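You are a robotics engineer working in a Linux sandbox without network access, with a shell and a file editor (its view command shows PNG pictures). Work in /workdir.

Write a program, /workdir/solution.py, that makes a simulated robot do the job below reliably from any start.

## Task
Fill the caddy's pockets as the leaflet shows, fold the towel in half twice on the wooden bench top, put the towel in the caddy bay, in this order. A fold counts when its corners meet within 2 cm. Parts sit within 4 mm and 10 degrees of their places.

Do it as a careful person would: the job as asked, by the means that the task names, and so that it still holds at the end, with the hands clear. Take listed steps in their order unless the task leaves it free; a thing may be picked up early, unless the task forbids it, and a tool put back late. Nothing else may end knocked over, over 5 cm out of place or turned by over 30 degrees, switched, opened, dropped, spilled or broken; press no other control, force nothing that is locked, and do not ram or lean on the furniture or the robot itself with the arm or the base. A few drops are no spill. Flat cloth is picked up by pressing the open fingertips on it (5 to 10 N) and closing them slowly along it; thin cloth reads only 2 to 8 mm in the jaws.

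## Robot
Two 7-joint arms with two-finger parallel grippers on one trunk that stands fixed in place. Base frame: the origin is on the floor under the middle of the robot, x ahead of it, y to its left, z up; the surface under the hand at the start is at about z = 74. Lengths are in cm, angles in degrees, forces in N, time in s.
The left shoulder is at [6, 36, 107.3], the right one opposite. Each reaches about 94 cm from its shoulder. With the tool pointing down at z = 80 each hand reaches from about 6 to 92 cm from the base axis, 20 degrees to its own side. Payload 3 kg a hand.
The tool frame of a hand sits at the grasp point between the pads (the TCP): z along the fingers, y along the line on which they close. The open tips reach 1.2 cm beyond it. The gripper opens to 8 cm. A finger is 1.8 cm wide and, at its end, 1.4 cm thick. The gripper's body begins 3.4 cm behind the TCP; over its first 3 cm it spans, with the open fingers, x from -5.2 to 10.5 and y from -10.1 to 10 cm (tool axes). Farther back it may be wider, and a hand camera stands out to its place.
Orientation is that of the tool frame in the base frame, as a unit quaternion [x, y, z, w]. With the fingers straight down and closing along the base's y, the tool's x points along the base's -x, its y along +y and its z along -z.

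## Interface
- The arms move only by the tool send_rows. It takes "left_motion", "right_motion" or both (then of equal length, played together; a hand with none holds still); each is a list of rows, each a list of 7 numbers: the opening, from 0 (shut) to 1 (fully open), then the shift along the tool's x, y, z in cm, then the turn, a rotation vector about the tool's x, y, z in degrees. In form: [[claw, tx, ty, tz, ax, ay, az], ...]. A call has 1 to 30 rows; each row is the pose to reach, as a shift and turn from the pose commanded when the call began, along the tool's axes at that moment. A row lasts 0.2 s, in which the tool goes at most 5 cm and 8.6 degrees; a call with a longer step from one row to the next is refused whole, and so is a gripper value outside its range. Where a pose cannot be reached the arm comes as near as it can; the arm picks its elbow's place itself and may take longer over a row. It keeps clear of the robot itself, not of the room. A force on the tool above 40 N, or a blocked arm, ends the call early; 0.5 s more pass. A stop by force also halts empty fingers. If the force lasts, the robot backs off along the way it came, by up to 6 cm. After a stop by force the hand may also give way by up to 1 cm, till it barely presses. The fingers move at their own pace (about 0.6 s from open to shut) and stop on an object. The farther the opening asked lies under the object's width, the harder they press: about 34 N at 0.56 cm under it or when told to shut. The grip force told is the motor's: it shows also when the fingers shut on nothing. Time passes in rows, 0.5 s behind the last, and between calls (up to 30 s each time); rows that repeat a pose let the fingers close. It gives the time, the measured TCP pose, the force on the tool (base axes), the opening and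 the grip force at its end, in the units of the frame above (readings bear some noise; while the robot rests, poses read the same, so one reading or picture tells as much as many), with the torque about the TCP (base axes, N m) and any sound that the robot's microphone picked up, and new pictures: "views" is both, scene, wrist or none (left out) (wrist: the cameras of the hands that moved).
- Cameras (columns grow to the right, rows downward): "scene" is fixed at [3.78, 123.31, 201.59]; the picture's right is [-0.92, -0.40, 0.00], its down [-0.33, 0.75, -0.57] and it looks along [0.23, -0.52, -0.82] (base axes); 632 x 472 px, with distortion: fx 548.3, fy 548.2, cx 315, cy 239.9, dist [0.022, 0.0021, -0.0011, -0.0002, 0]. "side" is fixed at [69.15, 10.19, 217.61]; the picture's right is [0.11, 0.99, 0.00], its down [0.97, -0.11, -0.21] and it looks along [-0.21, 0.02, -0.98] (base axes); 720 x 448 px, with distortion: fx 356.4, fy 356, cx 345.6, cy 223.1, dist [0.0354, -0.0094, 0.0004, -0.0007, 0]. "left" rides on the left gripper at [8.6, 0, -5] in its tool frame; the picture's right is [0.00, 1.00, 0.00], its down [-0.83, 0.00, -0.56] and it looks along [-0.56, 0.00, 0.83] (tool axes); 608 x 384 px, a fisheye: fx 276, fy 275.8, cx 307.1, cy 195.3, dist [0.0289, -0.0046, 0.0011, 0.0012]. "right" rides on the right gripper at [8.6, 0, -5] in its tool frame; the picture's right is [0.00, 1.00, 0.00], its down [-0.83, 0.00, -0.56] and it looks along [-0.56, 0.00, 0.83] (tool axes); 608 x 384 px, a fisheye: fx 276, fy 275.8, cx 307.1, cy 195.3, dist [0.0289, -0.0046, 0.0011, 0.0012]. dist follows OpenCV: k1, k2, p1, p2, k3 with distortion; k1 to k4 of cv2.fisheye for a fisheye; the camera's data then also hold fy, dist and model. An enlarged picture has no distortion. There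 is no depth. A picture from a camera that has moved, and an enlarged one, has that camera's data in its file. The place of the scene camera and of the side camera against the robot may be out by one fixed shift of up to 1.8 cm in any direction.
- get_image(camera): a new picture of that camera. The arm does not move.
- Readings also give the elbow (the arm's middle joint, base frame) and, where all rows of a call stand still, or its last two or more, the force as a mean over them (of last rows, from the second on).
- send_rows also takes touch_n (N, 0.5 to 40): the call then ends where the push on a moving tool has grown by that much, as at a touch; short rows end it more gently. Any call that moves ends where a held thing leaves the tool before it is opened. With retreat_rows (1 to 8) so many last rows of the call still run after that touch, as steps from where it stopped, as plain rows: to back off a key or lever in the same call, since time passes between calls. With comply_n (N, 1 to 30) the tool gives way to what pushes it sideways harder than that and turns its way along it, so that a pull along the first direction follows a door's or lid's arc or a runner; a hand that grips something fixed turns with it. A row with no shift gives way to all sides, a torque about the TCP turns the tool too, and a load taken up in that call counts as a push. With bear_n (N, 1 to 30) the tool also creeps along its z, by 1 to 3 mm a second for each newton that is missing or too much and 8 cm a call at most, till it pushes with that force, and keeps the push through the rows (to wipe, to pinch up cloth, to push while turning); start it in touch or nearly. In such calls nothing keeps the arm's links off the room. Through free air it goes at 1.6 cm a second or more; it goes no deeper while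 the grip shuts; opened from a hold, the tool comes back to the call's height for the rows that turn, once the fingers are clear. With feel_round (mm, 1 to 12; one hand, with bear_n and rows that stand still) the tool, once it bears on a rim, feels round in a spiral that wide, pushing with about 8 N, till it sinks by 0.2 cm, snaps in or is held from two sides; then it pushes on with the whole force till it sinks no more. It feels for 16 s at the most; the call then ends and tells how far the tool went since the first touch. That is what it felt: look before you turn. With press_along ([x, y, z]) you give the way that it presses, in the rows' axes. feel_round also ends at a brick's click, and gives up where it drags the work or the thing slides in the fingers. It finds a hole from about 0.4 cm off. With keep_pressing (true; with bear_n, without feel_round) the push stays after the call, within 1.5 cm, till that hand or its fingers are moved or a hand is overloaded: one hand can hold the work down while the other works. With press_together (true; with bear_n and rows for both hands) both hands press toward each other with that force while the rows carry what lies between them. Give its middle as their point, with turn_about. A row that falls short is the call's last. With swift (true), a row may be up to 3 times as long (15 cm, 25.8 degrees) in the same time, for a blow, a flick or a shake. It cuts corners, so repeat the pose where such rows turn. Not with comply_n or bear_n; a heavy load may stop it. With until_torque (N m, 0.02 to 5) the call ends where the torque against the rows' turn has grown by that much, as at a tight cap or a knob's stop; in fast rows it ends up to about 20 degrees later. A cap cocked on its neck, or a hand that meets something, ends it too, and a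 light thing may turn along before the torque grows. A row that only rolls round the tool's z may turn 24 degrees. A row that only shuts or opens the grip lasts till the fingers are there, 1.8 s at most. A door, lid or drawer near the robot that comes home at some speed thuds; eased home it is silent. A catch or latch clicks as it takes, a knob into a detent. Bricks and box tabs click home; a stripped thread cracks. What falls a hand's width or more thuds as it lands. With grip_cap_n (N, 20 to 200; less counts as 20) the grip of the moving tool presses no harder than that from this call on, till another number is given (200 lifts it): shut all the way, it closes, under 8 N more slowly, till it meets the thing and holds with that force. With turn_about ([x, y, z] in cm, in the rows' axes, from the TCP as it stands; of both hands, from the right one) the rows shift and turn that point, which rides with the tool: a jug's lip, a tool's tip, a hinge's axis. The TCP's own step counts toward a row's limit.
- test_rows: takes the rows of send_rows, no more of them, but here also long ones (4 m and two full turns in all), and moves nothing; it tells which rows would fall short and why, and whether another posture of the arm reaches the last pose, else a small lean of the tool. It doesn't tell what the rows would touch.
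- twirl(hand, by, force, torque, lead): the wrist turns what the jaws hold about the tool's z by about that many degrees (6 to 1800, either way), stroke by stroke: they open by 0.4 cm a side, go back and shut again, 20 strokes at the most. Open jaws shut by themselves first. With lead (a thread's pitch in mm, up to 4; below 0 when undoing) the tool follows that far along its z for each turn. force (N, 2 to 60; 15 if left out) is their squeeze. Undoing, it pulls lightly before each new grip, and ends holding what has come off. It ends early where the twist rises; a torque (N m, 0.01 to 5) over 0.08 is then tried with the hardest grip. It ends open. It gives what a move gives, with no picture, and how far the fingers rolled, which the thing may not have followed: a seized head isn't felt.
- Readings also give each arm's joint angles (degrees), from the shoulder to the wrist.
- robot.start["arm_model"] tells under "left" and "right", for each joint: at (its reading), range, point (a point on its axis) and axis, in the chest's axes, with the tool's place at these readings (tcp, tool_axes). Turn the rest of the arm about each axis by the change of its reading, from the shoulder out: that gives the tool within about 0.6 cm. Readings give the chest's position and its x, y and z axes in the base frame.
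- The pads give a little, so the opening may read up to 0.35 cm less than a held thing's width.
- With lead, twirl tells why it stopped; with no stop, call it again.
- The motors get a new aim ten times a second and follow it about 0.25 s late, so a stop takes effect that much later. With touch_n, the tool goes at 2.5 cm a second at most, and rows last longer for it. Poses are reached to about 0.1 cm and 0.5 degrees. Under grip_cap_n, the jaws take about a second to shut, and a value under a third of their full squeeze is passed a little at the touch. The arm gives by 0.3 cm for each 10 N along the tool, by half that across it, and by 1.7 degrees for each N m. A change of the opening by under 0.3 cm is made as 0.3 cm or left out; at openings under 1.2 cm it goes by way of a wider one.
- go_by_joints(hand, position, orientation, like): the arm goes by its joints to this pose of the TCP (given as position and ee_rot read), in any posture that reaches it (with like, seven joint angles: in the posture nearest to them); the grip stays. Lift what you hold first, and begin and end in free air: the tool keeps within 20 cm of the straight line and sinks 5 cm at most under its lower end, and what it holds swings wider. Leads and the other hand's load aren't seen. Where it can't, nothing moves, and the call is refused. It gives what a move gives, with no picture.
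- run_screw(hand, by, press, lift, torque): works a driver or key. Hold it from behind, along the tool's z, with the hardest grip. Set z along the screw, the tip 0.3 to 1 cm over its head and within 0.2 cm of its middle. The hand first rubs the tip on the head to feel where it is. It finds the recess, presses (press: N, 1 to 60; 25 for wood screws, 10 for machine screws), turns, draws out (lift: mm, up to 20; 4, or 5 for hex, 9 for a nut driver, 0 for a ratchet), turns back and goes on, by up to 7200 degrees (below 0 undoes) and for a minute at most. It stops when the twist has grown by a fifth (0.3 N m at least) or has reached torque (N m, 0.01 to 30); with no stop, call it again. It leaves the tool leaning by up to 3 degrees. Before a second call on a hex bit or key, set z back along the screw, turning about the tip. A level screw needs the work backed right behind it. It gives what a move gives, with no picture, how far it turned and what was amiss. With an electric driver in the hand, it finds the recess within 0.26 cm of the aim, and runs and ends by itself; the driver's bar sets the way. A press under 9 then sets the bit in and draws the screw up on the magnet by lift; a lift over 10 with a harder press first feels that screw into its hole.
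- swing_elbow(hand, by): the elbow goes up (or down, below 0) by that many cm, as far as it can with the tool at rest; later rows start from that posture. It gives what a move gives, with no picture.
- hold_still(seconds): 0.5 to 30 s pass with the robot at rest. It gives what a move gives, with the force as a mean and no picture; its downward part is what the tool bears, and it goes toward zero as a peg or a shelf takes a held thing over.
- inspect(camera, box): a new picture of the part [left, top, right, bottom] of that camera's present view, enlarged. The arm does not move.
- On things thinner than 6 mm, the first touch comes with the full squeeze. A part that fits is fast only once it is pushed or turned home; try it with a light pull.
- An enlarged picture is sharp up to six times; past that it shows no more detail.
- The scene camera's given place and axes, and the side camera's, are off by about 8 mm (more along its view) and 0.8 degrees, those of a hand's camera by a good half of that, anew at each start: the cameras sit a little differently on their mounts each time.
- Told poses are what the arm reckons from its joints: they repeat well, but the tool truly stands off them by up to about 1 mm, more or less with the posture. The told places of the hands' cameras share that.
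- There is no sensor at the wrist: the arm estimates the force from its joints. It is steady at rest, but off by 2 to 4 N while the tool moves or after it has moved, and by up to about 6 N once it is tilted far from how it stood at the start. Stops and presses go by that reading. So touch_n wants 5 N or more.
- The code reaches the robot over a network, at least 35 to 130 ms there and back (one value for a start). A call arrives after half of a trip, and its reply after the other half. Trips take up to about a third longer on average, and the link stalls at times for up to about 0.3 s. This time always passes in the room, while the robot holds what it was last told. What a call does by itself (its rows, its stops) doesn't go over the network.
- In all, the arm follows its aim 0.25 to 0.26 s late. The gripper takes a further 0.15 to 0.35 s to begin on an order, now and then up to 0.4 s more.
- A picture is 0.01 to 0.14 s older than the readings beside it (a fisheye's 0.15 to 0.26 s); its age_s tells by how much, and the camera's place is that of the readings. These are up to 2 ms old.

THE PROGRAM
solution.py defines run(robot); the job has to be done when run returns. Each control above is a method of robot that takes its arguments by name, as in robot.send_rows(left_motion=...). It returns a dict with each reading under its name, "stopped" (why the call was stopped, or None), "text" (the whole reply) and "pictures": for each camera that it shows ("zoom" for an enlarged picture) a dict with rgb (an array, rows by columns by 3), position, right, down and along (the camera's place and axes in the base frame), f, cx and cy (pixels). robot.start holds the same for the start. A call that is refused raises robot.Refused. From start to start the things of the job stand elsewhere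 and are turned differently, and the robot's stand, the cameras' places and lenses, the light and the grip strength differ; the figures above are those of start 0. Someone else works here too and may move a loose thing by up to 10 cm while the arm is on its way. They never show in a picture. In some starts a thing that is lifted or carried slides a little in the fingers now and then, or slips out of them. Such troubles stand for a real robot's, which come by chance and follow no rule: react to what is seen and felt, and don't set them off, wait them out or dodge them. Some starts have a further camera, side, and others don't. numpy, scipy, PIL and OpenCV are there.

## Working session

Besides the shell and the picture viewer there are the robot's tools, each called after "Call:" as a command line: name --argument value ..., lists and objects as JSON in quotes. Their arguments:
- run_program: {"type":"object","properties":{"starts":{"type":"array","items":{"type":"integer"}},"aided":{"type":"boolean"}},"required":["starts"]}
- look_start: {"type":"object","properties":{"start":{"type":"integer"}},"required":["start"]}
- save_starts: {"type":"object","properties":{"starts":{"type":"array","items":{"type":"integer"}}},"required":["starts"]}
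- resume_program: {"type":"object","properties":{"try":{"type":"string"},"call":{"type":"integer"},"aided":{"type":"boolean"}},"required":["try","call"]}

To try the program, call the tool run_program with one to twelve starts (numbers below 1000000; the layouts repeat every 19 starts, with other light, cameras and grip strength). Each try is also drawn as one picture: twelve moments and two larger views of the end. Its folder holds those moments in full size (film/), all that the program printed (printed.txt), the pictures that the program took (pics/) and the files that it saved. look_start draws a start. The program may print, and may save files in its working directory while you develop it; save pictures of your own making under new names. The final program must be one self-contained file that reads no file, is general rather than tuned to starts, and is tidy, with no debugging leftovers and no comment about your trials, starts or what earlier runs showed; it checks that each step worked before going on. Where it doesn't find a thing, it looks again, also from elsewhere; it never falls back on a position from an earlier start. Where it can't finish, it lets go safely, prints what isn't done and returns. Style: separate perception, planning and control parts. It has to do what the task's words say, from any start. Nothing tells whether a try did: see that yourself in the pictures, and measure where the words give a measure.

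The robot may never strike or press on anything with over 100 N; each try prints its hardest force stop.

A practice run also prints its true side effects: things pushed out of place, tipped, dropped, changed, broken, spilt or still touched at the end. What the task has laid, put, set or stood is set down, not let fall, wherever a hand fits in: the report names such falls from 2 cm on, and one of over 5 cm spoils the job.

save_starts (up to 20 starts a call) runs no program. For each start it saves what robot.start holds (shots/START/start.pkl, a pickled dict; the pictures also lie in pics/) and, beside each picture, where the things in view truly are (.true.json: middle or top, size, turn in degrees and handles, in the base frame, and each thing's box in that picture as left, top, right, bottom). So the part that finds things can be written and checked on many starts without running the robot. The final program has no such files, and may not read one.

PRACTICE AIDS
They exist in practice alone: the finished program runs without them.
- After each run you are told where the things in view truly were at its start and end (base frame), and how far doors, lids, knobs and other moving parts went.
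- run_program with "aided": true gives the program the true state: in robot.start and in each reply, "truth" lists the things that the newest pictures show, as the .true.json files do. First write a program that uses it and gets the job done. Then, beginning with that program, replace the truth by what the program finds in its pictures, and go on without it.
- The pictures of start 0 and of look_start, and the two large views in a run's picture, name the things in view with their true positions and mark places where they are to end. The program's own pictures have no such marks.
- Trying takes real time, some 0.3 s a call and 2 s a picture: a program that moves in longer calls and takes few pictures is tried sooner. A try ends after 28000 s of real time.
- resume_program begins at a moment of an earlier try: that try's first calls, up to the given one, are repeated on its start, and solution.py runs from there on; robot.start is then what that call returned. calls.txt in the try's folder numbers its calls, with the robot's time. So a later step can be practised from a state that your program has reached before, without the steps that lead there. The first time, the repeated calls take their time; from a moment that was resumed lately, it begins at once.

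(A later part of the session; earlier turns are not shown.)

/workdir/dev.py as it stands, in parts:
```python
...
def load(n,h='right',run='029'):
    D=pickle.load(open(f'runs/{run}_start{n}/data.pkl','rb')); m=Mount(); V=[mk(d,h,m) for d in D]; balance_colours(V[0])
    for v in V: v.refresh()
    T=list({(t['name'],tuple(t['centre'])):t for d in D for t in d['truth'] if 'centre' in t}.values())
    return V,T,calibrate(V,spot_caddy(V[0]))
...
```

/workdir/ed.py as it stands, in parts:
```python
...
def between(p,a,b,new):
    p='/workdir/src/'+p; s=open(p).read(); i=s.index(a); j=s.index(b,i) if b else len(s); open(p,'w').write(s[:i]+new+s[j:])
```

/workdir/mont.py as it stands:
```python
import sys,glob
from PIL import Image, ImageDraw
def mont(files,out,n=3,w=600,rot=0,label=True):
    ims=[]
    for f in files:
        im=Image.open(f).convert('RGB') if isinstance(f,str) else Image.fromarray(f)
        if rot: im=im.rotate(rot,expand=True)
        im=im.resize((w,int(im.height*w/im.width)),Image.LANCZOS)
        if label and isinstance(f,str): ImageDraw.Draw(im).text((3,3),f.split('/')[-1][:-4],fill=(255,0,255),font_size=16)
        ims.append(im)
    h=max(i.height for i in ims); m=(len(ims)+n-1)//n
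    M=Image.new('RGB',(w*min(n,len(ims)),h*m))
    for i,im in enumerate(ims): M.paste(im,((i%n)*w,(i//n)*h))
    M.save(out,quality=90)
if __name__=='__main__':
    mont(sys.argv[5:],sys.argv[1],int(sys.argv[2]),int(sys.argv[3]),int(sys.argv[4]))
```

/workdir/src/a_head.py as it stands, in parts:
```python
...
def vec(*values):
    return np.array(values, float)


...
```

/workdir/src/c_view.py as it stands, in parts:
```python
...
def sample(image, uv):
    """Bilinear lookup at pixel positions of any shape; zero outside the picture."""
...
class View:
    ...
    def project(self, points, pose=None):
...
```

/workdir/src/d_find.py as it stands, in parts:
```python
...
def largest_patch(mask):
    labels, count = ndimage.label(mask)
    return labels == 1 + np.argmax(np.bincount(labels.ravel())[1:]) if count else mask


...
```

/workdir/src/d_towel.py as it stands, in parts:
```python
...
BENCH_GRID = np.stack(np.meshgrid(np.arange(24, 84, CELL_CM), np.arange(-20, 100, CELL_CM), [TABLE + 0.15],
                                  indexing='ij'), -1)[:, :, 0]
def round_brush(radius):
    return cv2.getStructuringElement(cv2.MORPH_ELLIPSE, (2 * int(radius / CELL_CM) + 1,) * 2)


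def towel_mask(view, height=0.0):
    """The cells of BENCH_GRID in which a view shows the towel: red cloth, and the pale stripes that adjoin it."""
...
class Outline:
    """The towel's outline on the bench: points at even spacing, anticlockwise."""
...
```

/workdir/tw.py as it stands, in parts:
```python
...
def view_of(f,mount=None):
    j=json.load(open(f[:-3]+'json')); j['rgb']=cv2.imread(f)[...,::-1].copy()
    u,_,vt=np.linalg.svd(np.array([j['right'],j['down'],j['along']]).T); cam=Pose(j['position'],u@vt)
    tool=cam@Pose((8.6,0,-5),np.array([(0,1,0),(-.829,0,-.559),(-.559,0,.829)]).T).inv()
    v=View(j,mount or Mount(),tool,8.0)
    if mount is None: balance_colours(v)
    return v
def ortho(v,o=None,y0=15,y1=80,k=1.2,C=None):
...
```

View /workdir/v/m.png

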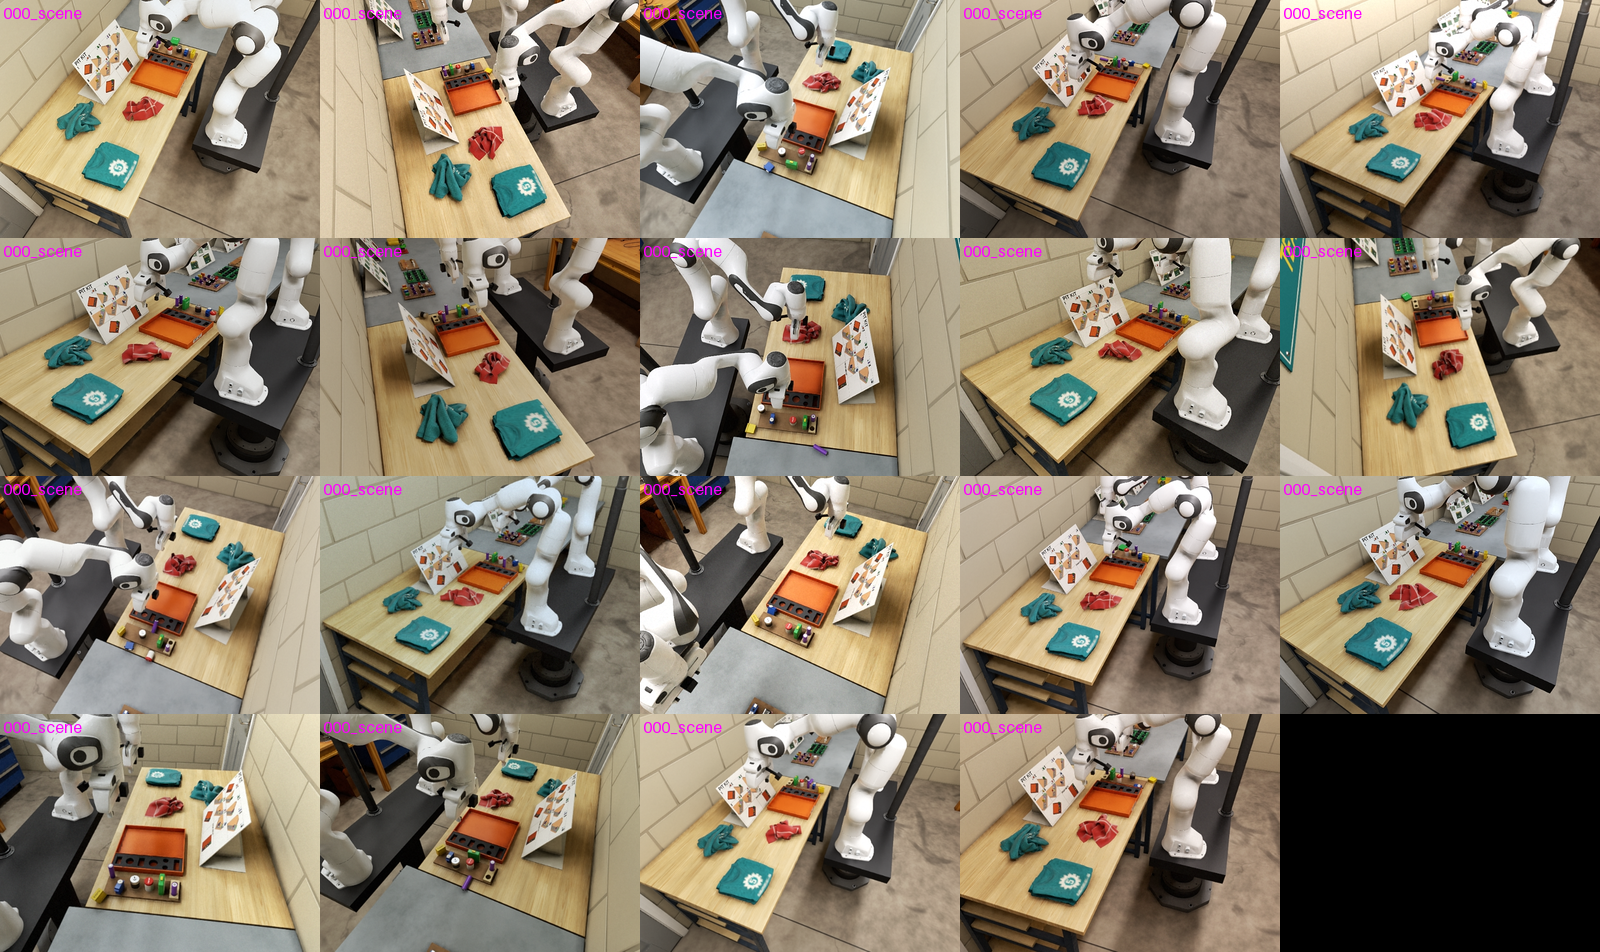

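```bash
cd /workdir; python - <<'E'
import json,glob
for s in (0,9):
    f=glob.glob(f'shots/{s}/**/*scene*.true.json',recursive=True)
    J=json.load(open(f[0])); 
    T=J if isinstance(J,list) else [v for v in J.values() if isinstance(v,list)][0]
    print([t['name'] for t in T])
    for t in T:
        if 'towel' in t['name'] or 'shirt' in t['name'] or 'bay' in t['name']: print(s,t)
E
cat ex.py | sed -n 1,200p | cut -c1-260; grep -n "def \|^class " src/e_plan.py src/b_models.py
```

```text
['spare servo', 'grease pot', 'fuse case', 'spare motor', 'purple cell', 'purple cell', 'battery pack', 'towel', 'wooden bench top', 'caddy bay', 'processor module', 'cube relay', 'cube relay', 'module board', 'driver module', 'driver module']
0 {'name': 'towel', 'centre': [50.5, 39.5, 76.1], 'corners': [[40.3, 40.3, 76.7], [43.1, 29.8, 74.1], [59.7, 38.9, 75.8], [53.2, 50.4, 75.6]], 'top_z': 81.2, 'own_corners': [[55.9, 37.6, 74.1], [53.2, 50.4, 75.6], [51.2, 48.2, 74.1], [39.9, 30.4, 74.1]], 'lies_open': 0.25, 'box': [241, 191, 325, 241]}
0 {'name': 'caddy bay', 'top': [50.5, 13.0, 74.6], 'size': [19.6, 29.8], 'yaw': -90.0}
['spare servo', 'grease pot', 'fuse case', 'spare motor', 'purple cell', 'purple cell', 'battery pack', 'towel', 'wooden bench top', 'caddy bay', 'spares board', 'pit caddy', 'pit kit leaflet']
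9 {'name': 'towel', 'centre': [52.2, 48.5, 76.1], 'corners': [[42.9, 49.8, 74.1], [42.9, 38.4, 74.1], [60.9, 46.5, 75.1], [57.3, 59.9, 77.2]], 'top_z': 80.5, 'own_corners': [[57.4, 46.6, 74.1], [57.3, 59.9, 77.2], [48.6, 55.7, 74.1], [42.9, 38.4, 74.1]], 'lies_open': 0.27, 'box': [300, 219, 362, 283]}
9 {'name': 'caddy bay', 'top': [50.5, 23.0, 74.6], 'size': [19.6, 29.8], 'yaw': -90.0}
import numpy as np, pickle, time, os, sys, re
from scipy.spatial.transform import Rotation as Rot
from PIL import Image
np.set_printoptions(precision=2,suppress=True,linewidth=200)
DOWN=Rot.from_quat([0,1,0,0])
def ry(a): return Rot.from_euler('y',a,degrees=True)
def rz(a): return Rot.from_euler('z',a,degrees=True)
def rx(a): return Rot.from_euler('x',a,degrees=True)
T0=time.time()
def L(*a):
    with open('log.txt','a') as f: print(f'[{time.time()-T0:.0f}]',*a,file=f)
def start_no(): return int(re.findall(r'start(\d+)',os.getcwd())[-1])
class X:
    def __init__(s,robot):
        s.robot=robot; s.r=robot.start; s.g={h:(1.0 if s.r[h+'_width']>7.5 else 0.0 if s.r[h+'_grip_force']>5 else s.r[h+'_width']/8) for h in('left','right')}
    def pose(s,h): return np.array(s.r[h+'_position'],float),Rot.from_quat(s.r[h+'_ee_rot'])
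    def log(s,hs,tag=''):
        r=s.r
        L(tag,r['time_s'],(r['stopped'] or '')[:70],*[f"{h[0]} {r[h+'_position']} F{r.get(h+'_mean force',r[h+'_wrist_force'])} w{r[h+'_width']} g{r[h+'_grip_force']}" for h in hs])
        t=[l for l in r['text'].split('\n') if l and not re.match(r'(time_s|left_|right_|chest|truth|pictures|left joints allow|right joints allow|stops so far)',l)]
        if t: L('   TEXT',' | '.join(t)[:400])
    def path(s,P,v=4.5,w=8,hold=0,**k):
        """P: hand -> list of (p,R,g)"""
        hs=list(P); cur={h:(*s.pose(h),s.g[h]) for h in hs}; seq={h:[] for h in hs}
        for i in range(len(P[hs[0]])):
            n=1; tg={}
            for h in hs:
                p,R,g=P[h][i]; p0,R0,g0=cur[h]
                tg[h]=(p0 if p is None else np.array(p,float),R0 if R is None else R,g0 if g is None else g)
                n=max(n,int(np.ceil(max(np.linalg.norm(tg[h][0]-p0)/v,np.degrees((R0.inv()*tg[h][1]).magnitude())/w))))
            for h in hs:
                p,R,g=tg[h]; p0,R0,g0=cur[h]; rv=(R0.inv()*R).as_rotvec()
                seq[h]+=[(p0+(p-p0)*j/n,R0*Rot.from_rotvec(rv*j/n),g) for j in range(1,n+1)]
                cur[h]=tg[h]
        for h in hs: seq[h]+=[seq[h][-1]]*hold
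        N=len(seq[hs[0]]); views=k.pop('views',None)
        for a in range(0,N,30):
            m={}
            for h in hs:
                p0,R0=s.pose(h)
                m[h+'_motion']=[[float(g),*map(float,R0.inv().apply(p-p0)),*map(float,(R0.inv()*R).as_rotvec(degrees=True))] for p,R,g in seq[h][a:a+30]]
                s.g[h]=m[h+'_motion'][-1][0]
            if views and a+30>=N: m['views']=views
            s.r=s.robot.send_rows(**m,**k); s.log(hs)
            if s.r['stopped']: break
        return s.r
    def move(s,h,p=None,R=None,g=None,**k): return s.path({h:[(p,R,g)]},**k)
    def rows(s,h,m,**k):
        s.r=s.robot.send_rows(**{h+'_motion':[list(map(float,x)) for x in m]},**k); s.g[h]=m[-1][0]; s.log([h],'rows'); return s.r
    def zoom(s,c,b):
        return s.robot.inspect(camera=c,box=[int(round(x)) for x in b])['pictures']['zoom']
    def zoom_at(s,h,P,half):
        p,R=s.pose(h); c=p+R.apply([8.6,0,-5]); d=R.inv().apply(np.array(P)-c)
        x=d[1];y=-.829*d[0]-.559*d[2];z=-.559*d[0]+.829*d[2]
        r=np.hypot(x,y); th=np.arctan2(r,z); u=307+276*th*x/r; v=195+276*th*y/r
        return s.zoom(h,[max(u-half,0),max(v-half,0),min(u+half,607),min(v+half,383)])
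    def towel(s,r=None):
        t=[t for t in (r or s.r)['truth'] if t['name']=='towel']
        if t: L('towel',t[0]['own_corners'],t[0]['lies_open'],t[0]['top_z']); return t[0]
def pinch(x,h,p,R,w=5.6,F=7,n=12,views=None):
    g=w/8
    x.move(h,[p[0],p[1],85],R,g=g)
    x.move(h,[p[0],p[1],76.5],R,v=3)
    x.move(h,[p[0],p[1],75.5],R,v=1)
    x.rows(h,[[g,0,0,0,0,0,0]]*3+[[g*(1-i/n),0,0,0,0,0,0] for i in range(1,n+1)]+[[0,0,0,0,0,0,0]]*1,bear_n=F,**({'views':views} if views else {}))
def next_exp():
    import fcntl
    with open('/workdir/queue.txt','r+') as f:
        fcntl.flock(f,fcntl.LOCK_EX); n=int(f.read()); f.seek(0); f.write(str(n+1)); f.truncate()
    L('EXP',n); return n
def sweep(x,h,pin,d,w,F=7,n=8,keep=1.0,yawflip=False,views=None):
    """inner finger face at pin; outer finger w further along d; keep=1: inner finger stays"""
    d=np.array([d[0],d[1],0.]); d/=np.linalg.norm(d); yaw=(np.degrees(np.arctan2(d[1],d[0]))-90+90)%180-90+(180 if yawflip else 0)
    R=rz(yaw)*DOWN; s=np.sign(R.apply([0,1,0])@d); p=np.array([pin[0],pin[1],0])+d*w/2; g=w/8
    x.move(h,[p[0],p[1],83],R,g=g)
    x.move(h,[p[0],p[1],76.6],R,v=3)
    x.move(h,[p[0],p[1],75.4],R,v=0.6)
    x.rows(h,[[g,0,0,0,0,0,0]]*3+[[g*(1-i/n),0,-s*keep*w/2*i/n,0,0,0,0] for i in range(1,n+1)]+[[0,0,-s*keep*w/2,0,0,0,0]]*1,bear_n=F,**({'views':views} if views else {}))
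def U(v):
    v=np.array([v[0],v[1],0.]); return v/np.linalg.norm(v)
def sw(x,jobs,F=7,n=7):
    """jobs: hand -> (edge point, outward dir, depth, margin, yaw hint)"""
    A={}
    for h,(e,d,dep,mar,hint) in jobs.items():
        d=U(d); yaw=np.degrees(np.arctan2(d[1],d[0]))-90; yaw=hint+(yaw-hint+90)%180-90
        R=rz(yaw)*DOWN; w=dep+mar; p=np.array([e[0],e[1],0])+d*(mar-w/2); A[h]=(p,R,w,np.sign(R.apply([0,1,0])@d),yaw)
    x.path({h:[(a[0]+[0,0,85],a[1],a[2]/8)] for h,a in A.items()})
    x.path({h:[(a[0]+[0,0,76.6],a[1],None)] for h,a in A.items()},v=3)
    x.path({h:[(a[0]+[0,0,75.45],a[1],None)] for h,a in A.items()},v=.6)
    m={h+'_motion':[[float(v) for v in r] for r in [[w/8,0,0,0,0,0,0]]*3+[[w/8*(1-i/n),0,-s*w/2*i/n,0,0,0,0] for i in range(1,n+1)]+[[0,0,-s*w/2,0,0,0,0]]] for h,(p,R,w,s,_) in A.items()}
    x.r=x.robot.send_rows(**m,bear_n=F); x.log(list(A),'sweep')
    for h in A: x.g[h]=0
    if x.r['stopped']: x.path({h:[(None,None,0)] for h in A},hold=2)
    return {h:a[4] for h,a in A.items()}
def release(x,dirs,w=4.5,up=8):
    x.path({h:[(x.pose(h)[0]+np.array(d)*w/2*i/4,None,w/8*i/4) for i in range(1,5)] for h,d in dirs.items()},hold=1)
    x.path({h:[(x.pose(h)[0]+[0,0,up],None,None)] for h in dirs},v=2.5)
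def sw1(x,h,e,d,dep=3.3,mar=1,hint=0,thick=0,F=7,n=7,z=75.45):
    d=U(d); yaw=np.degrees(np.arctan2(d[1],d[0]))-90; yaw=hint+(yaw-hint+90)%180-90
    w=dep+mar; R=Rot.from_rotvec(np.cross([0,0,1],d)*np.arctan2(thick,w))*rz(yaw)*DOWN; p=np.array([e[0],e[1],0])+d*(mar-w/2)
    x.move(h,p+[0,0,85],R,w/8); x.move(h,p+[0,0,77.2+thick/2],R,v=3); x.move(h,p+[0,0,z+thick/2],R,v=.6)
    t=R.inv().apply(-d*w/2-[0,0,thick/2])
    x.rows(h,[[w/8,0,0,0,0,0,0]]*3+[[w/8*(1-i/n),*(t*i/n),0,0,0] for i in range(1,n+1)]+[[0,*t,0,0,0]],bear_n=F)
    if x.r['stopped']: x.move(h,g=0,hold=2)
    return yaw
def slide(x,h,p,yaw,D,turn=0,w=7,F=6,z=74):
    R=rz(yaw)*DOWN; g=w/8
    x.move(h,[p[0],p[1],84],R,g); x.move(h,[p[0],p[1],z+3.5],R,v=3); x.move(h,[p[0],p[1],z+1.65],R,v=.6)
    x.rows(h,[[g,0,0,0,0,0,0]]*4,bear_n=F)
    n=int(max(np.linalg.norm(D)/1.2,abs(turn)/5,2))+1; k=(n+29)//30; n=(n+k-1)//k
    for _ in range(k):
        t=x.pose(h)[1].inv().apply([D[0]/k,D[1]/k,0])
        x.rows(h,[[g,*(t*i/n),0,0,-turn/k*i/n] for i in range(1,n+1)],bear_n=F)
    x.move(h,x.pose(h)[0]+[0,0,8],v=2)
src/e_plan.py:13:def tool_turn(yaw=0.0, pitch=0.0):
src/e_plan.py:18:def middle_yaw(hand, point):
src/e_plan.py:22:def yaw_and_lean(hand, pose):
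src/e_plan.py:31:def wrist_strain(hand, pose):
src/e_plan.py:36:def steps_between(hand, start, end, count):
src/e_plan.py:44:def turn_between(hand, start, end):
src/e_plan.py:49:def viewpoint(hand, target, yaw, slant, distance):
src/e_plan.py:56:def box_surface(low, high, spacing):
src/e_plan.py:63:def hand_points(opening):
src/e_plan.py:69:def part_points(kind):
src/e_plan.py:73:class Relief:
src/e_plan.py:78:    def __init__(self, scene, without=(), clutter_height=7.0):
src/e_plan.py:91:    def _cells(self, points):
src/e_plan.py:95:    def _add(self, corners):
src/e_plan.py:104:    def clearance(self, points):
src/e_plan.py:115:    def lift_needed(self, points):
src/e_plan.py:121:def flight(hand, start, end, relief, points):
src/e_plan.py:129:class Grip:
src/e_plan.py:136:def pad_contact(kind, frame):
src/e_plan.py:148:def grip_frames(kind):
src/e_plan.py:165:def grips(kind):
src/e_plan.py:177:class Stop:
src/e_plan.py:186:class Move:
src/e_plan.py:194:def way_in(tool):
src/e_plan.py:199:class MovePlanner:
src/e_plan.py:202:    def __init__(self, hand, scene, reachable):
src/e_plan.py:205:    def _posture_cost(self, tool, most_lean):
src/e_plan.py:213:    def _room(self, tool, opening, relief):
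src/e_plan.py:218:    def _spun(kind, pose):
src/e_plan.py:226:    def takes(self, part, grip, relief):
src/e_plan.py:238:    def leaves(self, grip, targets, relief, most_lean):
src/e_plan.py:251:    def free_spots(self, near, relief):
src/e_plan.py:265:    def resting_places(self, part, attitudes, relief):
src/e_plan.py:277:    def destinations(self, part, pocket, relief):
src/e_plan.py:286:    def move_part(self, part, pocket):
src/e_plan.py:299:    def next_move(self, part, pocket):
src/e_plan.py:307:    def revised(self, move, grip, tool):
src/b_models.py:14:class Solid:
src/b_models.py:23:def box(x, y, z, colour=None, facing=None):
src/b_models.py:28:def rounded(solid, radius):
src/b_models.py:35:def cylinder(diameter, z, colour=None, x=0.0, **more):
src/b_models.py:41:def disc(diameter, z, colour, x=0.0):
src/b_models.py:45:def hand_boxes(opening):
src/b_models.py:60:def well(x, y, size, rim, floor, colour):
src/b_models.py:67:class Mark:
src/b_models.py:74:def lettering(text, ink):
src/b_models.py:84:class Kind:
src/b_models.py:92:    def round(self):
src/b_models.py:96:    def colour(self):
src/b_models.py:100:    def corners(self):
src/b_models.py:104:    def middle(self):
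src/b_models.py:107:    def above(self, height):
```

```bash
cd /workdir; sed -n 1,126p src/e_plan.py; sed -n 1,12p src/b_models.py; sed -n 45,58p src/b_models.py; sed -n 150,160p src/c_view.py; grep -h "towel" runs/011_start1/log.txt | cut -c1-200
```

```text
# ======================================================================================
# Planning: free space, grips and moves for the parts
# ======================================================================================

DOWN = turn(Y, 180)
SHOULDERS = {'left': vec(6, 36, 107.3), 'right': vec(6, -36, 107.3)}
WRIST_MIDDLE = {'left': -45.0, 'right': 45.0}      # the yaw, from the arm's own heading, at mid travel
WRIST_TRAVEL = 152.0                               # how far the yaw may go to either side of that


def tool_turn(yaw=0.0, pitch=0.0):
    """A downward tool. At yaw 0 its camera is on the -x side; a positive pitch raises the camera."""
    return turn(Z, yaw) @ turn(Y, pitch) @ DOWN


def middle_yaw(hand, point):
    return heading(point - SHOULDERS[hand]) + WRIST_MIDDLE[hand]


def yaw_and_lean(hand, pose):
    """A tool's yaw, unwound to lie within the wrist's travel, and its lean as a rotation vector."""
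    along = pose.R[:, 2]
    upright = turn(np.cross(along, -Z) + 1e-9, angle_between(along, -Z)) @ pose.R
    middle = middle_yaw(hand, pose.p)
    yaw = middle + wrap(heading(-upright[:, 0]) - middle)
    return yaw, rotvec(tool_turn(yaw).T @ pose.R)


def wrist_strain(hand, pose):
    """0 in the middle of the wrist's travel and 1 at its ends."""
    return abs(yaw_and_lean(hand, pose)[0] - middle_yaw(hand, pose.p)) / WRIST_TRAVEL


def steps_between(hand, start, end, count):
    """Tool poses evenly spaced from one pose (left out) to another, turning the way that the wrist can."""
    (yaw0, lean0), (yaw1, lean1) = yaw_and_lean(hand, start), yaw_and_lean(hand, end)
    return [Pose(start.p + t * (end.p - start.p), tool_turn(yaw0 + t * (yaw1 - yaw0))
                 @ Rotation.from_rotvec(lean0 + t * (lean1 - lean0), degrees=True).as_matrix())
            for t in np.arange(1, count + 1) / count]


def turn_between(hand, start, end):
    (yaw0, lean0), (yaw1, lean1) = yaw_and_lean(hand, start), yaw_and_lean(hand, end)
    return abs(yaw1 - yaw0) + np.linalg.norm(lean1 - lean0)


def viewpoint(hand, target, yaw, slant, distance):
    """The tool pose whose camera looks at a point along a heading, slanted so far from the vertical."""
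    middle = middle_yaw(hand, target)
    R = tool_turn(middle + np.clip(wrap(yaw - middle), -140, 140), 34 - slant)
    return Pose(target - R @ (distance * vec(-0.559, 0, 0.829) + vec(8.6, 0, -5)), R)


def box_surface(low, high, spacing):
    axes = [np.linspace(a, b, int(np.ceil((b - a) / spacing)) + 1) for a, b in zip(low, high)]
    points = np.stack(np.meshgrid(*axes), -1).reshape(-1, 3)
    return points[(np.isclose(points, low) | np.isclose(points, high)).any(1)]


@functools.lru_cache(maxsize=64)
def hand_points(opening):
    """Points on the gripper's surface, closest together at the finger tips."""
    return np.vstack([box_surface(low, high, 0.45 + 0.12 * abs(high[2] - TIP)) for low, high in hand_boxes(opening)])


@functools.lru_cache(maxsize=None)
def part_points(kind):
    return np.vstack([box_surface(s.corners.min(0), s.corners.max(0), 0.6) for s in kind.solids if s.facing is None])


class Relief:
    """The heights of all that stands on the benches, on a fine level grid."""
    STEP = 0.125
    MARGINS = (0.12, 0.25, 0.45, 0.8, 1.3)

    def __init__(self, scene, without=(), clutter_height=7.0):
        self.origin = GROUND[0, 0, :2]
        fine = int(0.5 / self.STEP)
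        self.heights = np.float32(TABLE + clutter_height * scene.clutter).repeat(fine, 0).repeat(fine, 1)
        solids = scene.fixtures() + [(s, scene.leaflet) for s in LEAFLET if scene.leaflet]
        solids += [(s, p.pose) for p in scene.parts if p not in without for s in p.kind.solids if s.facing is None]
        for solid, pose in solids:
            self._add(pose(solid.corners))
        self.swollen = []
        for margin in self.MARGINS:
            size = 2 * int(round(margin / self.STEP)) + 1
            self.swollen.append(cv2.dilate(self.heights, cv2.getStructuringElement(cv2.MORPH_ELLIPSE, (size, size))))

    def _cells(self, points):
        cells = ((points[..., :2] - self.origin) / self.STEP).round().astype(int)
        return np.clip(cells, 0, np.array(self.heights.shape) - 1)

    def _add(self, corners):
        (i0, j0), (i1, j1) = self._cells(corners.min(0)), self._cells(corners.max(0)) + 1
        xy = np.stack(np.mgrid[i0:i1, j0:j1], -1) * self.STEP + self.origin
        sides, faces = ConvexHull(corners[:, :2]).equations, ConvexHull(corners).equations
        faces = np.unique(faces[faces[:, 2] > 0.05].round(4), axis=0)
        top = (-(xy @ faces[:, :2].T + faces[:, 3]) / faces[:, 2]).min(-1)
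        inside = (xy @ sides[:, :2].T + sides[:, 2] < 0.02).all(-1)
        self.heights[i0:i1, j0:j1] = np.maximum(self.heights[i0:i1, j0:j1], top * inside)

    def clearance(self, points):
        """How far some points keep clear as they come down from above; room below counts double."""
        i, j = self._cells(points).T
        best = 0.0
        for margin, heights in zip(self.MARGINS, self.swollen):
            room = 2.0 * (points[:, 2] - heights[i, j]).min()
            best = max(best, min(room, margin))
            if room < margin:
                break
        return best

    def lift_needed(self, points):
        """How far some points must rise to pass over everything with the widest margin."""
        i, j = self._cells(points).T
        return (self.swollen[-1][i, j] - points[:, 2]).max() + 1.0


def flight(hand, start, end, relief, points):
    """The corners of a path that goes straight up, across just high enough, and straight down."""
    count = 2 + int(np.linalg.norm(end.p - start.p) / 1.5 + turn_between(hand, start, end) / 8)
    level = max(pose.p[2] + relief.lift_needed(pose(points)) for pose in [start] + steps_between(hand, start, end, count))
    return [pose.shifted(Z * max(level - pose.p[2], 0)) for pose in (start, end)] + [end]



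# ======================================================================================
# Models: the shapes of the hand and of the things
# ======================================================================================

TABLE = 74.0            # height of the bench tops
BENCH_EDGE = 30.5       # x of the wooden bench's near edge
TIP = 1.2               # the finger tips reach this far beyond the TCP
OPEN = 8.0              # widest opening of the jaws


def hand_boxes(opening):
    """The gripper as boxes (low corner, high corner) in the tool frame; the fingers come first."""
    h = opening / 2
    finger = [((-0.9, h, -1.0), (0.9, h + 1.4, TIP)),
              ((-1.1, h + 0.3, -2.2), (1.1, h + 2.0, -1.0)),
              ((-1.1, h + 0.6, -3.6), (1.1, h + 2.6, -2.2))]
    mirrored = [((lo[0], -hi[1], lo[2]), (hi[0], -lo[1], hi[2])) for lo, hi in finger]
    body = [((-2.4, -10.1, -5.0), (2.4, 10.1, -3.4)),
            ((-3.2, -10.4, -11.0), (3.2, 10.4, -5.0)),
            ((-5.2, -3.0, -9.0), (0.0, 3.0, -3.5)),
            ((0.0, -2.0, -10.0), (10.5, 2.0, -3.5)),
            ((-5.0, -5.0, -30.0), (5.0, 5.0, -11.0))]
    return np.array(finger + mirrored + body, float)

    """Set the camera's gains from the wooden bench, which fills much of the view."""
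    r, g, b = np.moveaxis(view.raw.astype(float) + 1, -1, 0)
    wood = (r > 120) & (abs(g / r - 0.9) < 0.08) & (abs(b / g - 0.76) < 0.12) & (view.clear > 0.5)
    if wood.sum() > 2000:
        view.mount.gain = WOOD_RGB / np.median(view.raw[wood], axis=0)
        view.refresh()


def outline(solid, pose, view, spacing):
    """Points along a solid's outline (model frame), their pixels and the outward normals there."""
    corners = pose(solid.corners)
[6] towel [[38.6, 24.7, 74.6], [63.2, 27.8, 74.1], [62.0, 60.8, 74.1], [37.4, 53.3, 74.1]] 0.69 77.4
[31] towel [[41.8, 24.7, 74.8], [63.1, 28.2, 74.1], [61.5, 61.3, 74.1], [39.1, 53.1, 77.6]] 0.72 77.6
[50] towel [[60.1, 25.5, 100.5], [58.9, 29.9, 76.5], [59.3, 64.2, 78.5], [58.6, 57.8, 104.1]] 0.15 104.1
[72] towel [[36.1, 25.4, 75.8], [55.2, 26.3, 74.1], [53.2, 65.5, 74.1], [34.6, 58.1, 78.4]] 0.71 78.4
[84] towel [[33.5, 25.8, 74.9], [55.3, 26.3, 74.1], [53.2, 65.5, 74.1], [31.0, 61.5, 75.2]] 0.8 76.6
[104] towel [[36.8, 26.0, 74.2], [55.6, 26.3, 74.1], [53.7, 65.6, 74.1], [34.2, 61.2, 75.4]] 0.77 76.5
[123] towel [[34.1, 26.0, 99.5], [30.2, 25.9, 77.3], [34.3, 63.6, 75.5], [34.1, 61.3, 100.8]] 0.18 101.3
[135] towel [[49.9, 25.9, 84.9], [37.6, 24.1, 74.1], [35.8, 63.4, 74.1], [49.9, 61.3, 86.1]] 0.57 86.6
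[145] towel [[41.7, 26.0, 78.8], [37.6, 24.1, 74.1], [35.8, 63.4, 74.1], [41.6, 61.3, 80.1]] 0.5 80.7
[152] towel [[40.8, 24.6, 75.5], [37.5, 24.1, 74.1], [35.4, 63.5, 74.1], [39.1, 62.8, 76.6]] 0.49 77.0
[166] towel [[38.8, 24.3, 74.3], [37.3, 23.7, 74.1], [35.6, 63.2, 74.1], [36.2, 61.6, 75.4]] 0.49 76.2
```

```bash
cd /workdir; sed -n 1,175p src/d_find.py
```

```text
# ======================================================================================
# Perception: the caddy and the parts
# ======================================================================================

GROUND = np.stack(np.meshgrid(np.arange(22, 90, 0.5), np.arange(-75, 85, 0.5), [TABLE], indexing='ij'), -1)[:, :, 0]
PART_COLOURS = ('green', 'purple', 'yellow', 'red', 'blue')


@dataclass(eq=False)
class Part:
    kind: Kind
    pose: Pose
    sunk: float = 0.0           # how deep it stands in a hole
    quality: float = 0.0        # the share of its outline that the pictures bear out
    examined: bool = False      # it has been looked at from close by since it last moved

    @property
    def solids(self):
        return self.kind.above(self.sunk)

    @property
    def centre(self):
        return self.pose(self.kind.middle)

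    @property
    def tilt(self):
        return angle_between(self.pose.R[:, 2], Z)


@dataclass(eq=False)
class Scene:
    """What is known to stand on the benches."""
    caddy: Pose
    board: Pose = None
    leaflet: Pose = None
    bare: np.ndarray = None     # per cell of GROUND: was the bare bench seen there?
    clutter: np.ndarray = None  # per cell of GROUND: does something without a model stand there?
    parts: list = field(default_factory=list)

    def goal(self, pocket):
        """The pose of a pocket's part when it is home."""
        return self.caddy @ Pose((*pocket[1], CADDY_FLOOR), turn(Z, -90))

    def holds(self, pocket, part):
        """Does the part sit in this pocket, the right way round?"""
        distance, angle = self.goal(pocket).gap(part.pose)
        return part.kind is pocket[0] and distance < 0.45 and (part.tilt if part.kind.round else angle) < 10

    def is_filled(self, pocket):
        return any(self.holds(pocket, part) for part in self.parts)

    def is_home(self, part):
        return any(self.holds(pocket, part) for pocket in POCKETS)

    def move_caddy(self, pose):
        """Take over a new pose of the caddy, with the parts that are in it."""
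        for part in [part for part in self.parts if self.is_home(part)]:
            part.pose = pose @ self.caddy.inv() @ part.pose
        self.caddy = pose

    def fixtures(self):
        """The things that parts may rest on, as (solid, pose)."""
        return [(s, self.caddy) for s in CADDY_BODY] + [(s, self.board) for s in BOARD if self.board]

    def holes(self, kind):
        """Where a kind of part fits in: the middle of each hole's floor, and its depth."""
        holes = [(self.goal(pocket).p, FOAM_TOP - CADDY_FLOOR) for pocket in POCKETS if pocket[0] is kind]
        if kind is CELL and self.board:
            holes += [(self.board((*middle, BOARD_TOP)), BLOCK_TOP - BOARD_TOP) for middle in BLOCK_HOLES]
        return holes

    def height_under(self, points):
        """The height of the highest surface under some points."""
        heights = [TABLE]
        for solid, pose in self.fixtures():
            local, low, high = pose.inv()(points)[:, :2], solid.corners.min(0), solid.corners.max(0)
            if ((local > low[:2]) & (local < high[:2])).all(1).any():
                heights.append(TABLE + high[2])
        return max(heights)


def slid(pose, x, pivot):
    """A pose shifted by x[:2] in the level plane and turned by x[2] (radians) about an upright axis."""
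    spin = turn(Z, np.degrees(x[2]))
    return Pose(pivot + spin @ (pose.p - pivot) + (x[0], x[1], 0), spin @ pose.R)


def fit_on_level(solids, pose, pivot, views, reaches, spacing=0.3, inertia=0.5):
    """Fit a thing that keeps its height and tilt. With inertia it stays put where the views tell little."""
    cameras = [v.pose for v in views]
    x = fit_outlines(solids, lambda x: (slid(pose, x, pivot), cameras), 3, views, reaches, spacing,
                     lambda x: x * (1, 1, 4) * inertia)
    return slid(pose, x, pivot)


def from_above(view, colour, height=0.0):
    """A colour class resampled on the GROUND grid, at some height over the bench."""
    return sample(view.colour(colour), view.project(GROUND + height * Z))


def on_ground(grid, points):
    """Look up a GROUND grid at some points."""
    return sample(np.float32(grid), (np.asarray(points) - GROUND[0, 0])[..., 1::-1] * 2)


def largest_patch(mask):
    labels, count = ndimage.label(mask)
    return labels == 1 + np.argmax(np.bincount(labels.ravel())[1:]) if count else mask


def match_pattern(layers, angles, least):
    """The level pose at which some GROUND grids agree best with their patterns (functions of x and y), or None."""
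    offsets = GROUND[:97, :97] - GROUND[48, 48]
    best, pose = least, None
    for angle in angles:
        x, y, _ = np.moveaxis(offsets @ turn(Z, angle), -1, 0)
        score = sum(cv2.filter2D(grid, -1, np.float32(pattern(x, y)), borderType=cv2.BORDER_CONSTANT)
                    for grid, pattern in layers) / 4
        if score.max() > best:
            best, pose = score.max(), Pose(GROUND.reshape(-1, 3)[score.argmax()], turn(Z, angle))
    return pose


def spot_caddy(view):
    """A first pose of the caddy from one picture taken from above, or None."""
    def bay(x, y):
        return 2.0 * ((abs(x) < 15.3) & (abs(y) < 14.2)) - ((abs(x) < 17.5) & (abs(y) < 16.5)) - strip(x, y)

    def strip(x, y):
        return (abs(x) < 14.9) & (abs(y + 10) < 3.8)

    return match_pattern([(from_above(view, 'orange', CADDY_RIM), bay), (from_above(view, 'foam', FOAM_TOP), strip)],
                         range(0, 360, 3), least=300)


def find_board(views, caddy):
    """The pose of the spares board, which lies alongside the caddy, or None."""
    def plate(x, y):
        return 2.0 * ((abs(x + 2) < 12.8) & (abs(y) < 4.5)) - ((abs(x + 2) < 15) & (abs(y) < 6))

    brown = np.mean([from_above(v, 'brown', BOARD_TOP) - from_above(v, 'wood', BOARD_TOP) for v in views], axis=0)
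    brown[GROUND[..., 0] < BENCH_EDGE + 1] = 0
    guesses = [match_pattern([(brown, plate)], [heading(caddy.R[:, 0]) + a], least=40) for a in range(-20, 21, 4)]
    boards = [fit_on_level(BOARD[:1], guess, guess.p, views, (1.0, 0.6, 0.3), 0.6) for guess in guesses if guess]
    return max(boards, key=lambda board: outline_score(BOARD[:1], board, views)[0], default=None)


def find_leaflet(views, caddy):
    """The pose of the leaflet behind the caddy, or None."""
    white = np.max([from_above(v, 'white') for v in views], axis=0) > 0.5
    wood = np.max([from_above(v, 'wood') for v in views], axis=0) > 0.5
    behind = (GROUND[..., 0] > caddy.p[0] + 15.5) & (GROUND[..., 1] > caddy.p[1] - 24)
    points = GROUND[largest_patch(ndimage.binary_opening(white & ~wood & behind, iterations=2))]
    if len(points) < 400:
        return None
    front = points[:, 0].min()
    return Pose((front, points[points[:, 0] < front + 10, 1].min(), TABLE))


def map_benches(views, scene):
    """Note where the benches are bare, and where things without a model stand on them."""
    scene.bare = np.max([from_above(v, c) for v in views for c in ('wood', 'grey')], axis=0) > 0.5
    known = np.zeros(scene.bare.shape, bool)
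    for solid, pose in scene.fixtures() + [(s, scene.leaflet) for s in LEAFLET if scene.leaflet]:
        local = pose.inv()(GROUND)[..., :2]
        known |= ((local > solid.corners.min(0)[:2] - 3) & (local < solid.corners.max(0)[:2] + 3)).all(-1)
    for part in scene.parts:
        known |= np.linalg.norm((GROUND - part.centre)[..., :2], axis=-1) < 6
    seen = np.max([sample(v.clear, v.project(GROUND)) for v in views], axis=0) > 0.5
    scene.clutter = ndimage.binary_opening(seen & ~scene.bare & ~known & (GROUND[..., 0] > BENCH_EDGE + 1), iterations=2)


def caddy_in_view(views, caddy, parts):
```

```bash
cd /workdir
cat > t21.py <<'E'
from tw import *
import glob
for f,pts in (('034_start4/pics/050_right',[(58,45),(52,48),(45,50),(40,52),(45,35),(50,23),(50,15),(27,40)]),('034_start4/pics/061_left',[(52,48),(50,55),(45,40),(60,60)]),('034_start0/pics/043_right',[(40,23),(45,22.5),(50,22),(48,23),(40,35),(45,40)])):
    v=view_of(f'runs/{f}.png')
    for p in pts:
        r,g,b=sample(v.rgb,v.project(vec(*p,74.1))[None])[0]; print(f[-9:],p,int(r),int(g),int(b),'chroma %.2f hue %.2f red %.2f'%((r-g)/r,(g-b)/(r-g+1e-3),np.log((r+6)*(b+6)/(g+6)**2)))
E
python t21.py; cat dev.py | head -20; sed -n 175,215p src/d_find.py; grep -n "LEAFLET\|CADDY_BODY\|CADDY_RIM" src/b_models.py; sed -n 1,40p src/g_parts.py
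```

```text
050_right (58, 45) 202 108 99 chroma 0.46 hue 0.10 red 0.51
050_right (52, 48) 221 143 134 chroma 0.35 hue 0.12 red 0.35
050_right (45, 50) 219 115 108 chroma 0.47 hue 0.07 red 0.56
050_right (40, 52) 227 129 121 chroma 0.43 hue 0.07 red 0.49
050_right (45, 35) 220 190 127 chroma 0.14 hue 2.10 red -0.24
050_right (50, 23) 138 39 8 chroma 0.72 hue 0.31 red 0.04
050_right (50, 15) 234 108 36 chroma 0.53 hue 0.58 red -0.25
050_right (27, 40) 165 152 128 chroma 0.08 hue 1.69 red -0.07
/061_left (52, 48) 178 75 67 chroma 0.58 hue 0.08 red 0.71
/061_left (50, 55) 186 62 54 chroma 0.66 hue 0.07 red 0.90
/061_left (45, 40) 31 22 15 chroma 0.27 hue 0.91 red -0.05
/061_left (60, 60) 203 99 89 chroma 0.51 hue 0.09 red 0.59
import glob
for f in sorted(glob.glob('/workdir/src/*.py')): exec(compile(open(f).read(),f,'exec'))
from mont import mont
KN={'spare servo':SERVO,'grease pot':POT,'fuse case':FUSES,'spare motor':MOTOR,'purple cell':CELL,'battery pack':BATTERY}
def mk(d,h,m): return View(d['pictures'][h],m,Pose(d[h+'_position'],Rotation.from_quat(d[h+'_ee_rot']).as_matrix()),d[h+'_width'])
def draw(v,items,k=1,col=(0,255,255)):
    im=cv2.resize(v.raw,None,fx=k,fy=k,interpolation=cv2.INTER_CUBIC)
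    for solids,pose in items:
        for s in solids:
            o=outline(s,pose,v,.15)
            if o is not None:
                for u in o[1]: cv2.circle(im,tuple(np.round((u+.5)*k-.5).astype(int)),0,col,-1)
    return im
def load(n,h='right',run='029'):
    D=pickle.load(open(f'runs/{run}_start{n}/data.pkl','rb')); m=Mount(); V=[mk(d,h,m) for d in D]; balance_colours(V[0])
    for v in V: v.refresh()
    T=list({(t['name'],tuple(t['centre'])):t for d in D for t in d['truth'] if 'centre' in t}.values())
    return V,T,calibrate(V,spot_caddy(V[0]))
NS=(19,20,21,22,23,24,25,27,28,29,31,33)
def compare(parts,T):
def caddy_in_view(views, caddy, parts):
    """The views with some parts blanked out, and the pieces of the caddy that they leave to be seen."""
    things = [part.pose(1.05 * part.kind.corners) for part in parts]
    floors = [floor for floor, pocket in zip(POCKET_FLOORS, POCKETS)
              if all(np.linalg.norm(caddy((*pocket[1], CADDY_FLOOR)) - part.pose.p) > 1.5 for part in parts)]
    return [view.without(things) for view in views], CADDY + floors


def calibrate(views, caddy, parts=(), inertia=0.0):
    """Find the camera's true seat on its mount, and the caddy's pose, from the caddy's outlines."""
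    masked, solids = caddy_in_view(views, caddy, parts)

    def state(x):
        return slid(caddy, x, caddy.p), [v.told.nudged(x[3:]) for v in views]

    def prior(x):
        return x * (inertia, inertia, 10 * inertia, 2, 2, 2, 100, 100, 100)

    rough = fit_outlines(CADDY, state, 9, masked, (3, 2.5, 2, 1.5, 1, 0.7, 0.5), 0.6, prior)
    x = rough + fit_outlines(solids, lambda x: state(rough + x), 9, masked,
                             (0.4, 0.3, 0.25, 0.2), 0.4, lambda x: prior(rough + x))
    views[0].mount.error = x[3:]
    for view in views:
        view.refresh()
    return state(x)[0]


def refit_caddy(views, caddy, parts, reaches=(0.5, 0.3, 0.2)):
    """The caddy's pose brought up to date, and the share of its outline that the views bear out."""
    views, solids = caddy_in_view(views, caddy, parts)
    caddy = fit_on_level(solids, caddy, caddy.p, views, reaches, inertia=20 if reaches[0] < 1 else 0.5)
    matched, shown = outline_score(CADDY, caddy, views)
    return caddy, matched / max(shown, 1.0)


def evidence(view, colour, caddy):
    """Per pixel: 1 for a part's own colour, 0 where something else may hide it, below 0 for the background."""
    own, unsure = view.colour(colour), np.max([view.colour(c) for c in PART_COLOURS], axis=0)
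    if colour == 'black':
        # The foam and the floor under the bench are dark as well; against the foam, bright metal tells.
        foam = view.region(caddy([(x, y, FOAM_TOP) for x in range(-15, 16, 5) for y in (-14.2, -5.8)]))
142:CADDY_FLOOR, FOAM_TOP, CADDY_RIM = 0.6, 2.6, 3.0
143:CADDY = [box(30.6, 28.4, (0.0, CADDY_RIM), 'orange'), well(0, -10, (29.8, 7.6), CADDY_RIM, FOAM_TOP, 'foam')]
145:CADDY_BODY = [box(30.6, 28.4, (0, CADDY_FLOOR)), box(30.6, (-14.2, -6.0), (0, FOAM_TOP))]
146:CADDY_BODY += [box(30.6, (y, y + 0.4), (0, CADDY_RIM)) for y in (-14.2, -6.2, 13.8)]
147:CADDY_BODY += [box((x, x + 0.4), 28.4, (0, CADDY_RIM)) for x in (-15.3, 14.9)]
155:LEAFLET = [Solid(np.array([(x, y, z) for x, z in ((0, 0), (20, 0), (12, 27), (20, 27)) for y in (0, 43)], float))]


# ======================================================================================
# The job, first step: the parts go into their pockets
# ======================================================================================

WIDE_SEARCH = (1.5, 1.0, 0.6, 0.4, 0.25, 0.2)
PARKING = {'left': Pose((36, 62, 106), tool_turn(0)), 'right': Pose((36, -45, 106), tool_turn(0))}


class Kitting:
    """Fills the caddy's pockets with the right hand."""
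    hand = 'right'

    def __init__(self, arms):
        self.arms, self.scene, self.planner = arms, None, None

    # ---- looking

    def fly(self, end, opening=None, load=None):
        """Move over everything to a pose; load is a part in the jaws and its grip."""
        start = self.arms.pose(self.hand)
        points = hand_points(OPEN)
        if load:
            points = np.vstack([points, load[1].frame.inv()(part_points(load[0].kind))])
        relief = Relief(self.scene, without=load[:1] if load else ())
        up, across, _ = flight(self.hand, start, end, relief, points)
        return self.arms.follow({self.hand: [Step(up), Step(across, opening)]})

    def view_from(self, target, yaw, slant, distance):
        pose = viewpoint(self.hand, target, yaw, slant, distance)
        if self.scene and self.scene.clutter is not None:
            self.fly(pose, OPEN)
        else:
            self.arms.go(self.hand, pose, opening=OPEN)
        return self.arms.look(self.hand)

    def sight_caddy(self):
        """A picture from above that shows the caddy, and the caddy's rough pose."""
        for y in (-12, 10, -34):Traceback (most recent call last):
  File "/workdir/t21.py", line 4, in <module>
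    v=view_of(f'runs/{f}.png')
  File "/workdir/tw.py", line 4, in view_of
    j=json.load(open(f[:-3]+'json')); j['rgb']=cv2.imread(f)[...,::-1].copy()
                ~~~~^^^^^^^^^^^^^^^
FileNotFoundError: [Errno 2] No such file or directory: 'runs/034_start0/pics/043_right.json'
```

```bash
cd /workdir; python - <<'E'
from ed import *
between('src/d_towel.py','def towel_mask','@dataclass(eq=False)\nclass Corner','''def towel_mask(view, height=0.0):
    """The cells of BENCH_GRID in which a view shows the towel: red cloth, and the pale stripes that adjoin it."""
    uv = view.project(BENCH_GRID + height * Z)
    r, g, b = np.moveaxis(sample(view.rgb, uv) + 6, -1, 0)
    clear = sample(view.clear, uv) > 0.5
    red = np.uint8(clear & (r - g > 0.2 * r + 8) & (g - b < 0.21 * (r - g)) & (b - g < 0.4 * (r - g)))
    red = cv2.morphologyEx(red, cv2.MORPH_OPEN, round_brush(0.4))
    pale = clear & (r * b > 0.96 * g * g) & (r > 1.06 * g) & (g - b < 0.14 * r) & (r > 70)
    cloth = cv2.morphologyEx(red | pale & cv2.dilate(red, round_brush(1.0)), cv2.MORPH_CLOSE, round_brush(0.4))
    return ndimage.binary_fill_holes(largest_patch(cv2.morphologyEx(cloth, cv2.MORPH_OPEN, round_brush(0.2)) > 0))


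''')
E
cat ed.py; sed -n 14,32p src/d_towel.py
cat > t21.py <<'E'
from tw import *
import glob
ims=[]
for s in (0,4,14,9):
    F=sorted(glob.glob(f'runs/034_start{s}/pics/*.png')); F=[f for f in F if int(f.split('/')[-1][:3])>26]
    for f in F[1::3][:6]:
        v=view_of(f); o=Outline(towel_mask(v)); ims.append(ortho(v,o,10+{14:-10,9:10}.get(s,0),75+{14:-10,9:10}.get(s,0)))
mont(ims,'v/m.png',5,320)
E
OMP_NUM_THREADS=1 python t21.py
```

```text
def sub(p,*pairs):
    p='/workdir/src/'+p; s=open(p).read()
    for a,b in zip(pairs[::2],pairs[1::2]):
        assert a in s,(p,a); s=s.replace(a,b)
    open(p,'w').write(s)
def between(p,a,b,new):
    p='/workdir/src/'+p; s=open(p).read(); i=s.index(a); j=s.index(b,i) if b else len(s); open(p,'w').write(s[:i]+new+s[j:])


def towel_mask(view, height=0.0):
    """The cells of BENCH_GRID in which a view shows the towel: red cloth, and the pale stripes that adjoin it."""
    uv = view.project(BENCH_GRID + height * Z)
    r, g, b = np.moveaxis(sample(view.rgb, uv) + 6, -1, 0)
    redness, clear = np.log(r * b / (g * g)), sample(view.clear, uv) > 0.5
    red = np.uint8(clear & (redness > 0.55) & (r > 1.7 * g) & (r > 1.5 * b) & (g - b < 0.1 * r))
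    red = cv2.morphologyEx(red, cv2.MORPH_OPEN, round_brush(0.2))
    pale = clear & (redness > 0.0) & (r > 1.12 * g) & (g - b < 0.12 * r) & (cv2.dilate(red, round_brush(1.0)) > 0)
    cloth = cv2.morphologyEx(red | pale, cv2.MORPH_CLOSE, round_brush(0.4))
    return ndimage.binary_fill_holes(largest_patch(cv2.morphologyEx(cloth, cv2.MORPH_OPEN, round_brush(0.2)) > 0))


@dataclass(eq=False)
class Corner:
    """A convex corner of the towel's outline."""
    tip: np.ndarray
    sides: np.ndarray       # the directions in which the outline leaves the tip: clockwise, anticlockwiseTraceback (most recent call last):
  File "<stdin>", line 2, in <module>
  File "/workdir/ed.py", line 7, in between
    p='/workdir/src/'+p; s=open(p).read(); i=s.index(a); j=s.index(b,i) if b else len(s); open(p,'w').write(s[:i]+new+s[j:])
                           ~~~~^^^
FileNotFoundError: [Errno 2] No such file or directory: '/workdir/src/src/d_towel.py'
```

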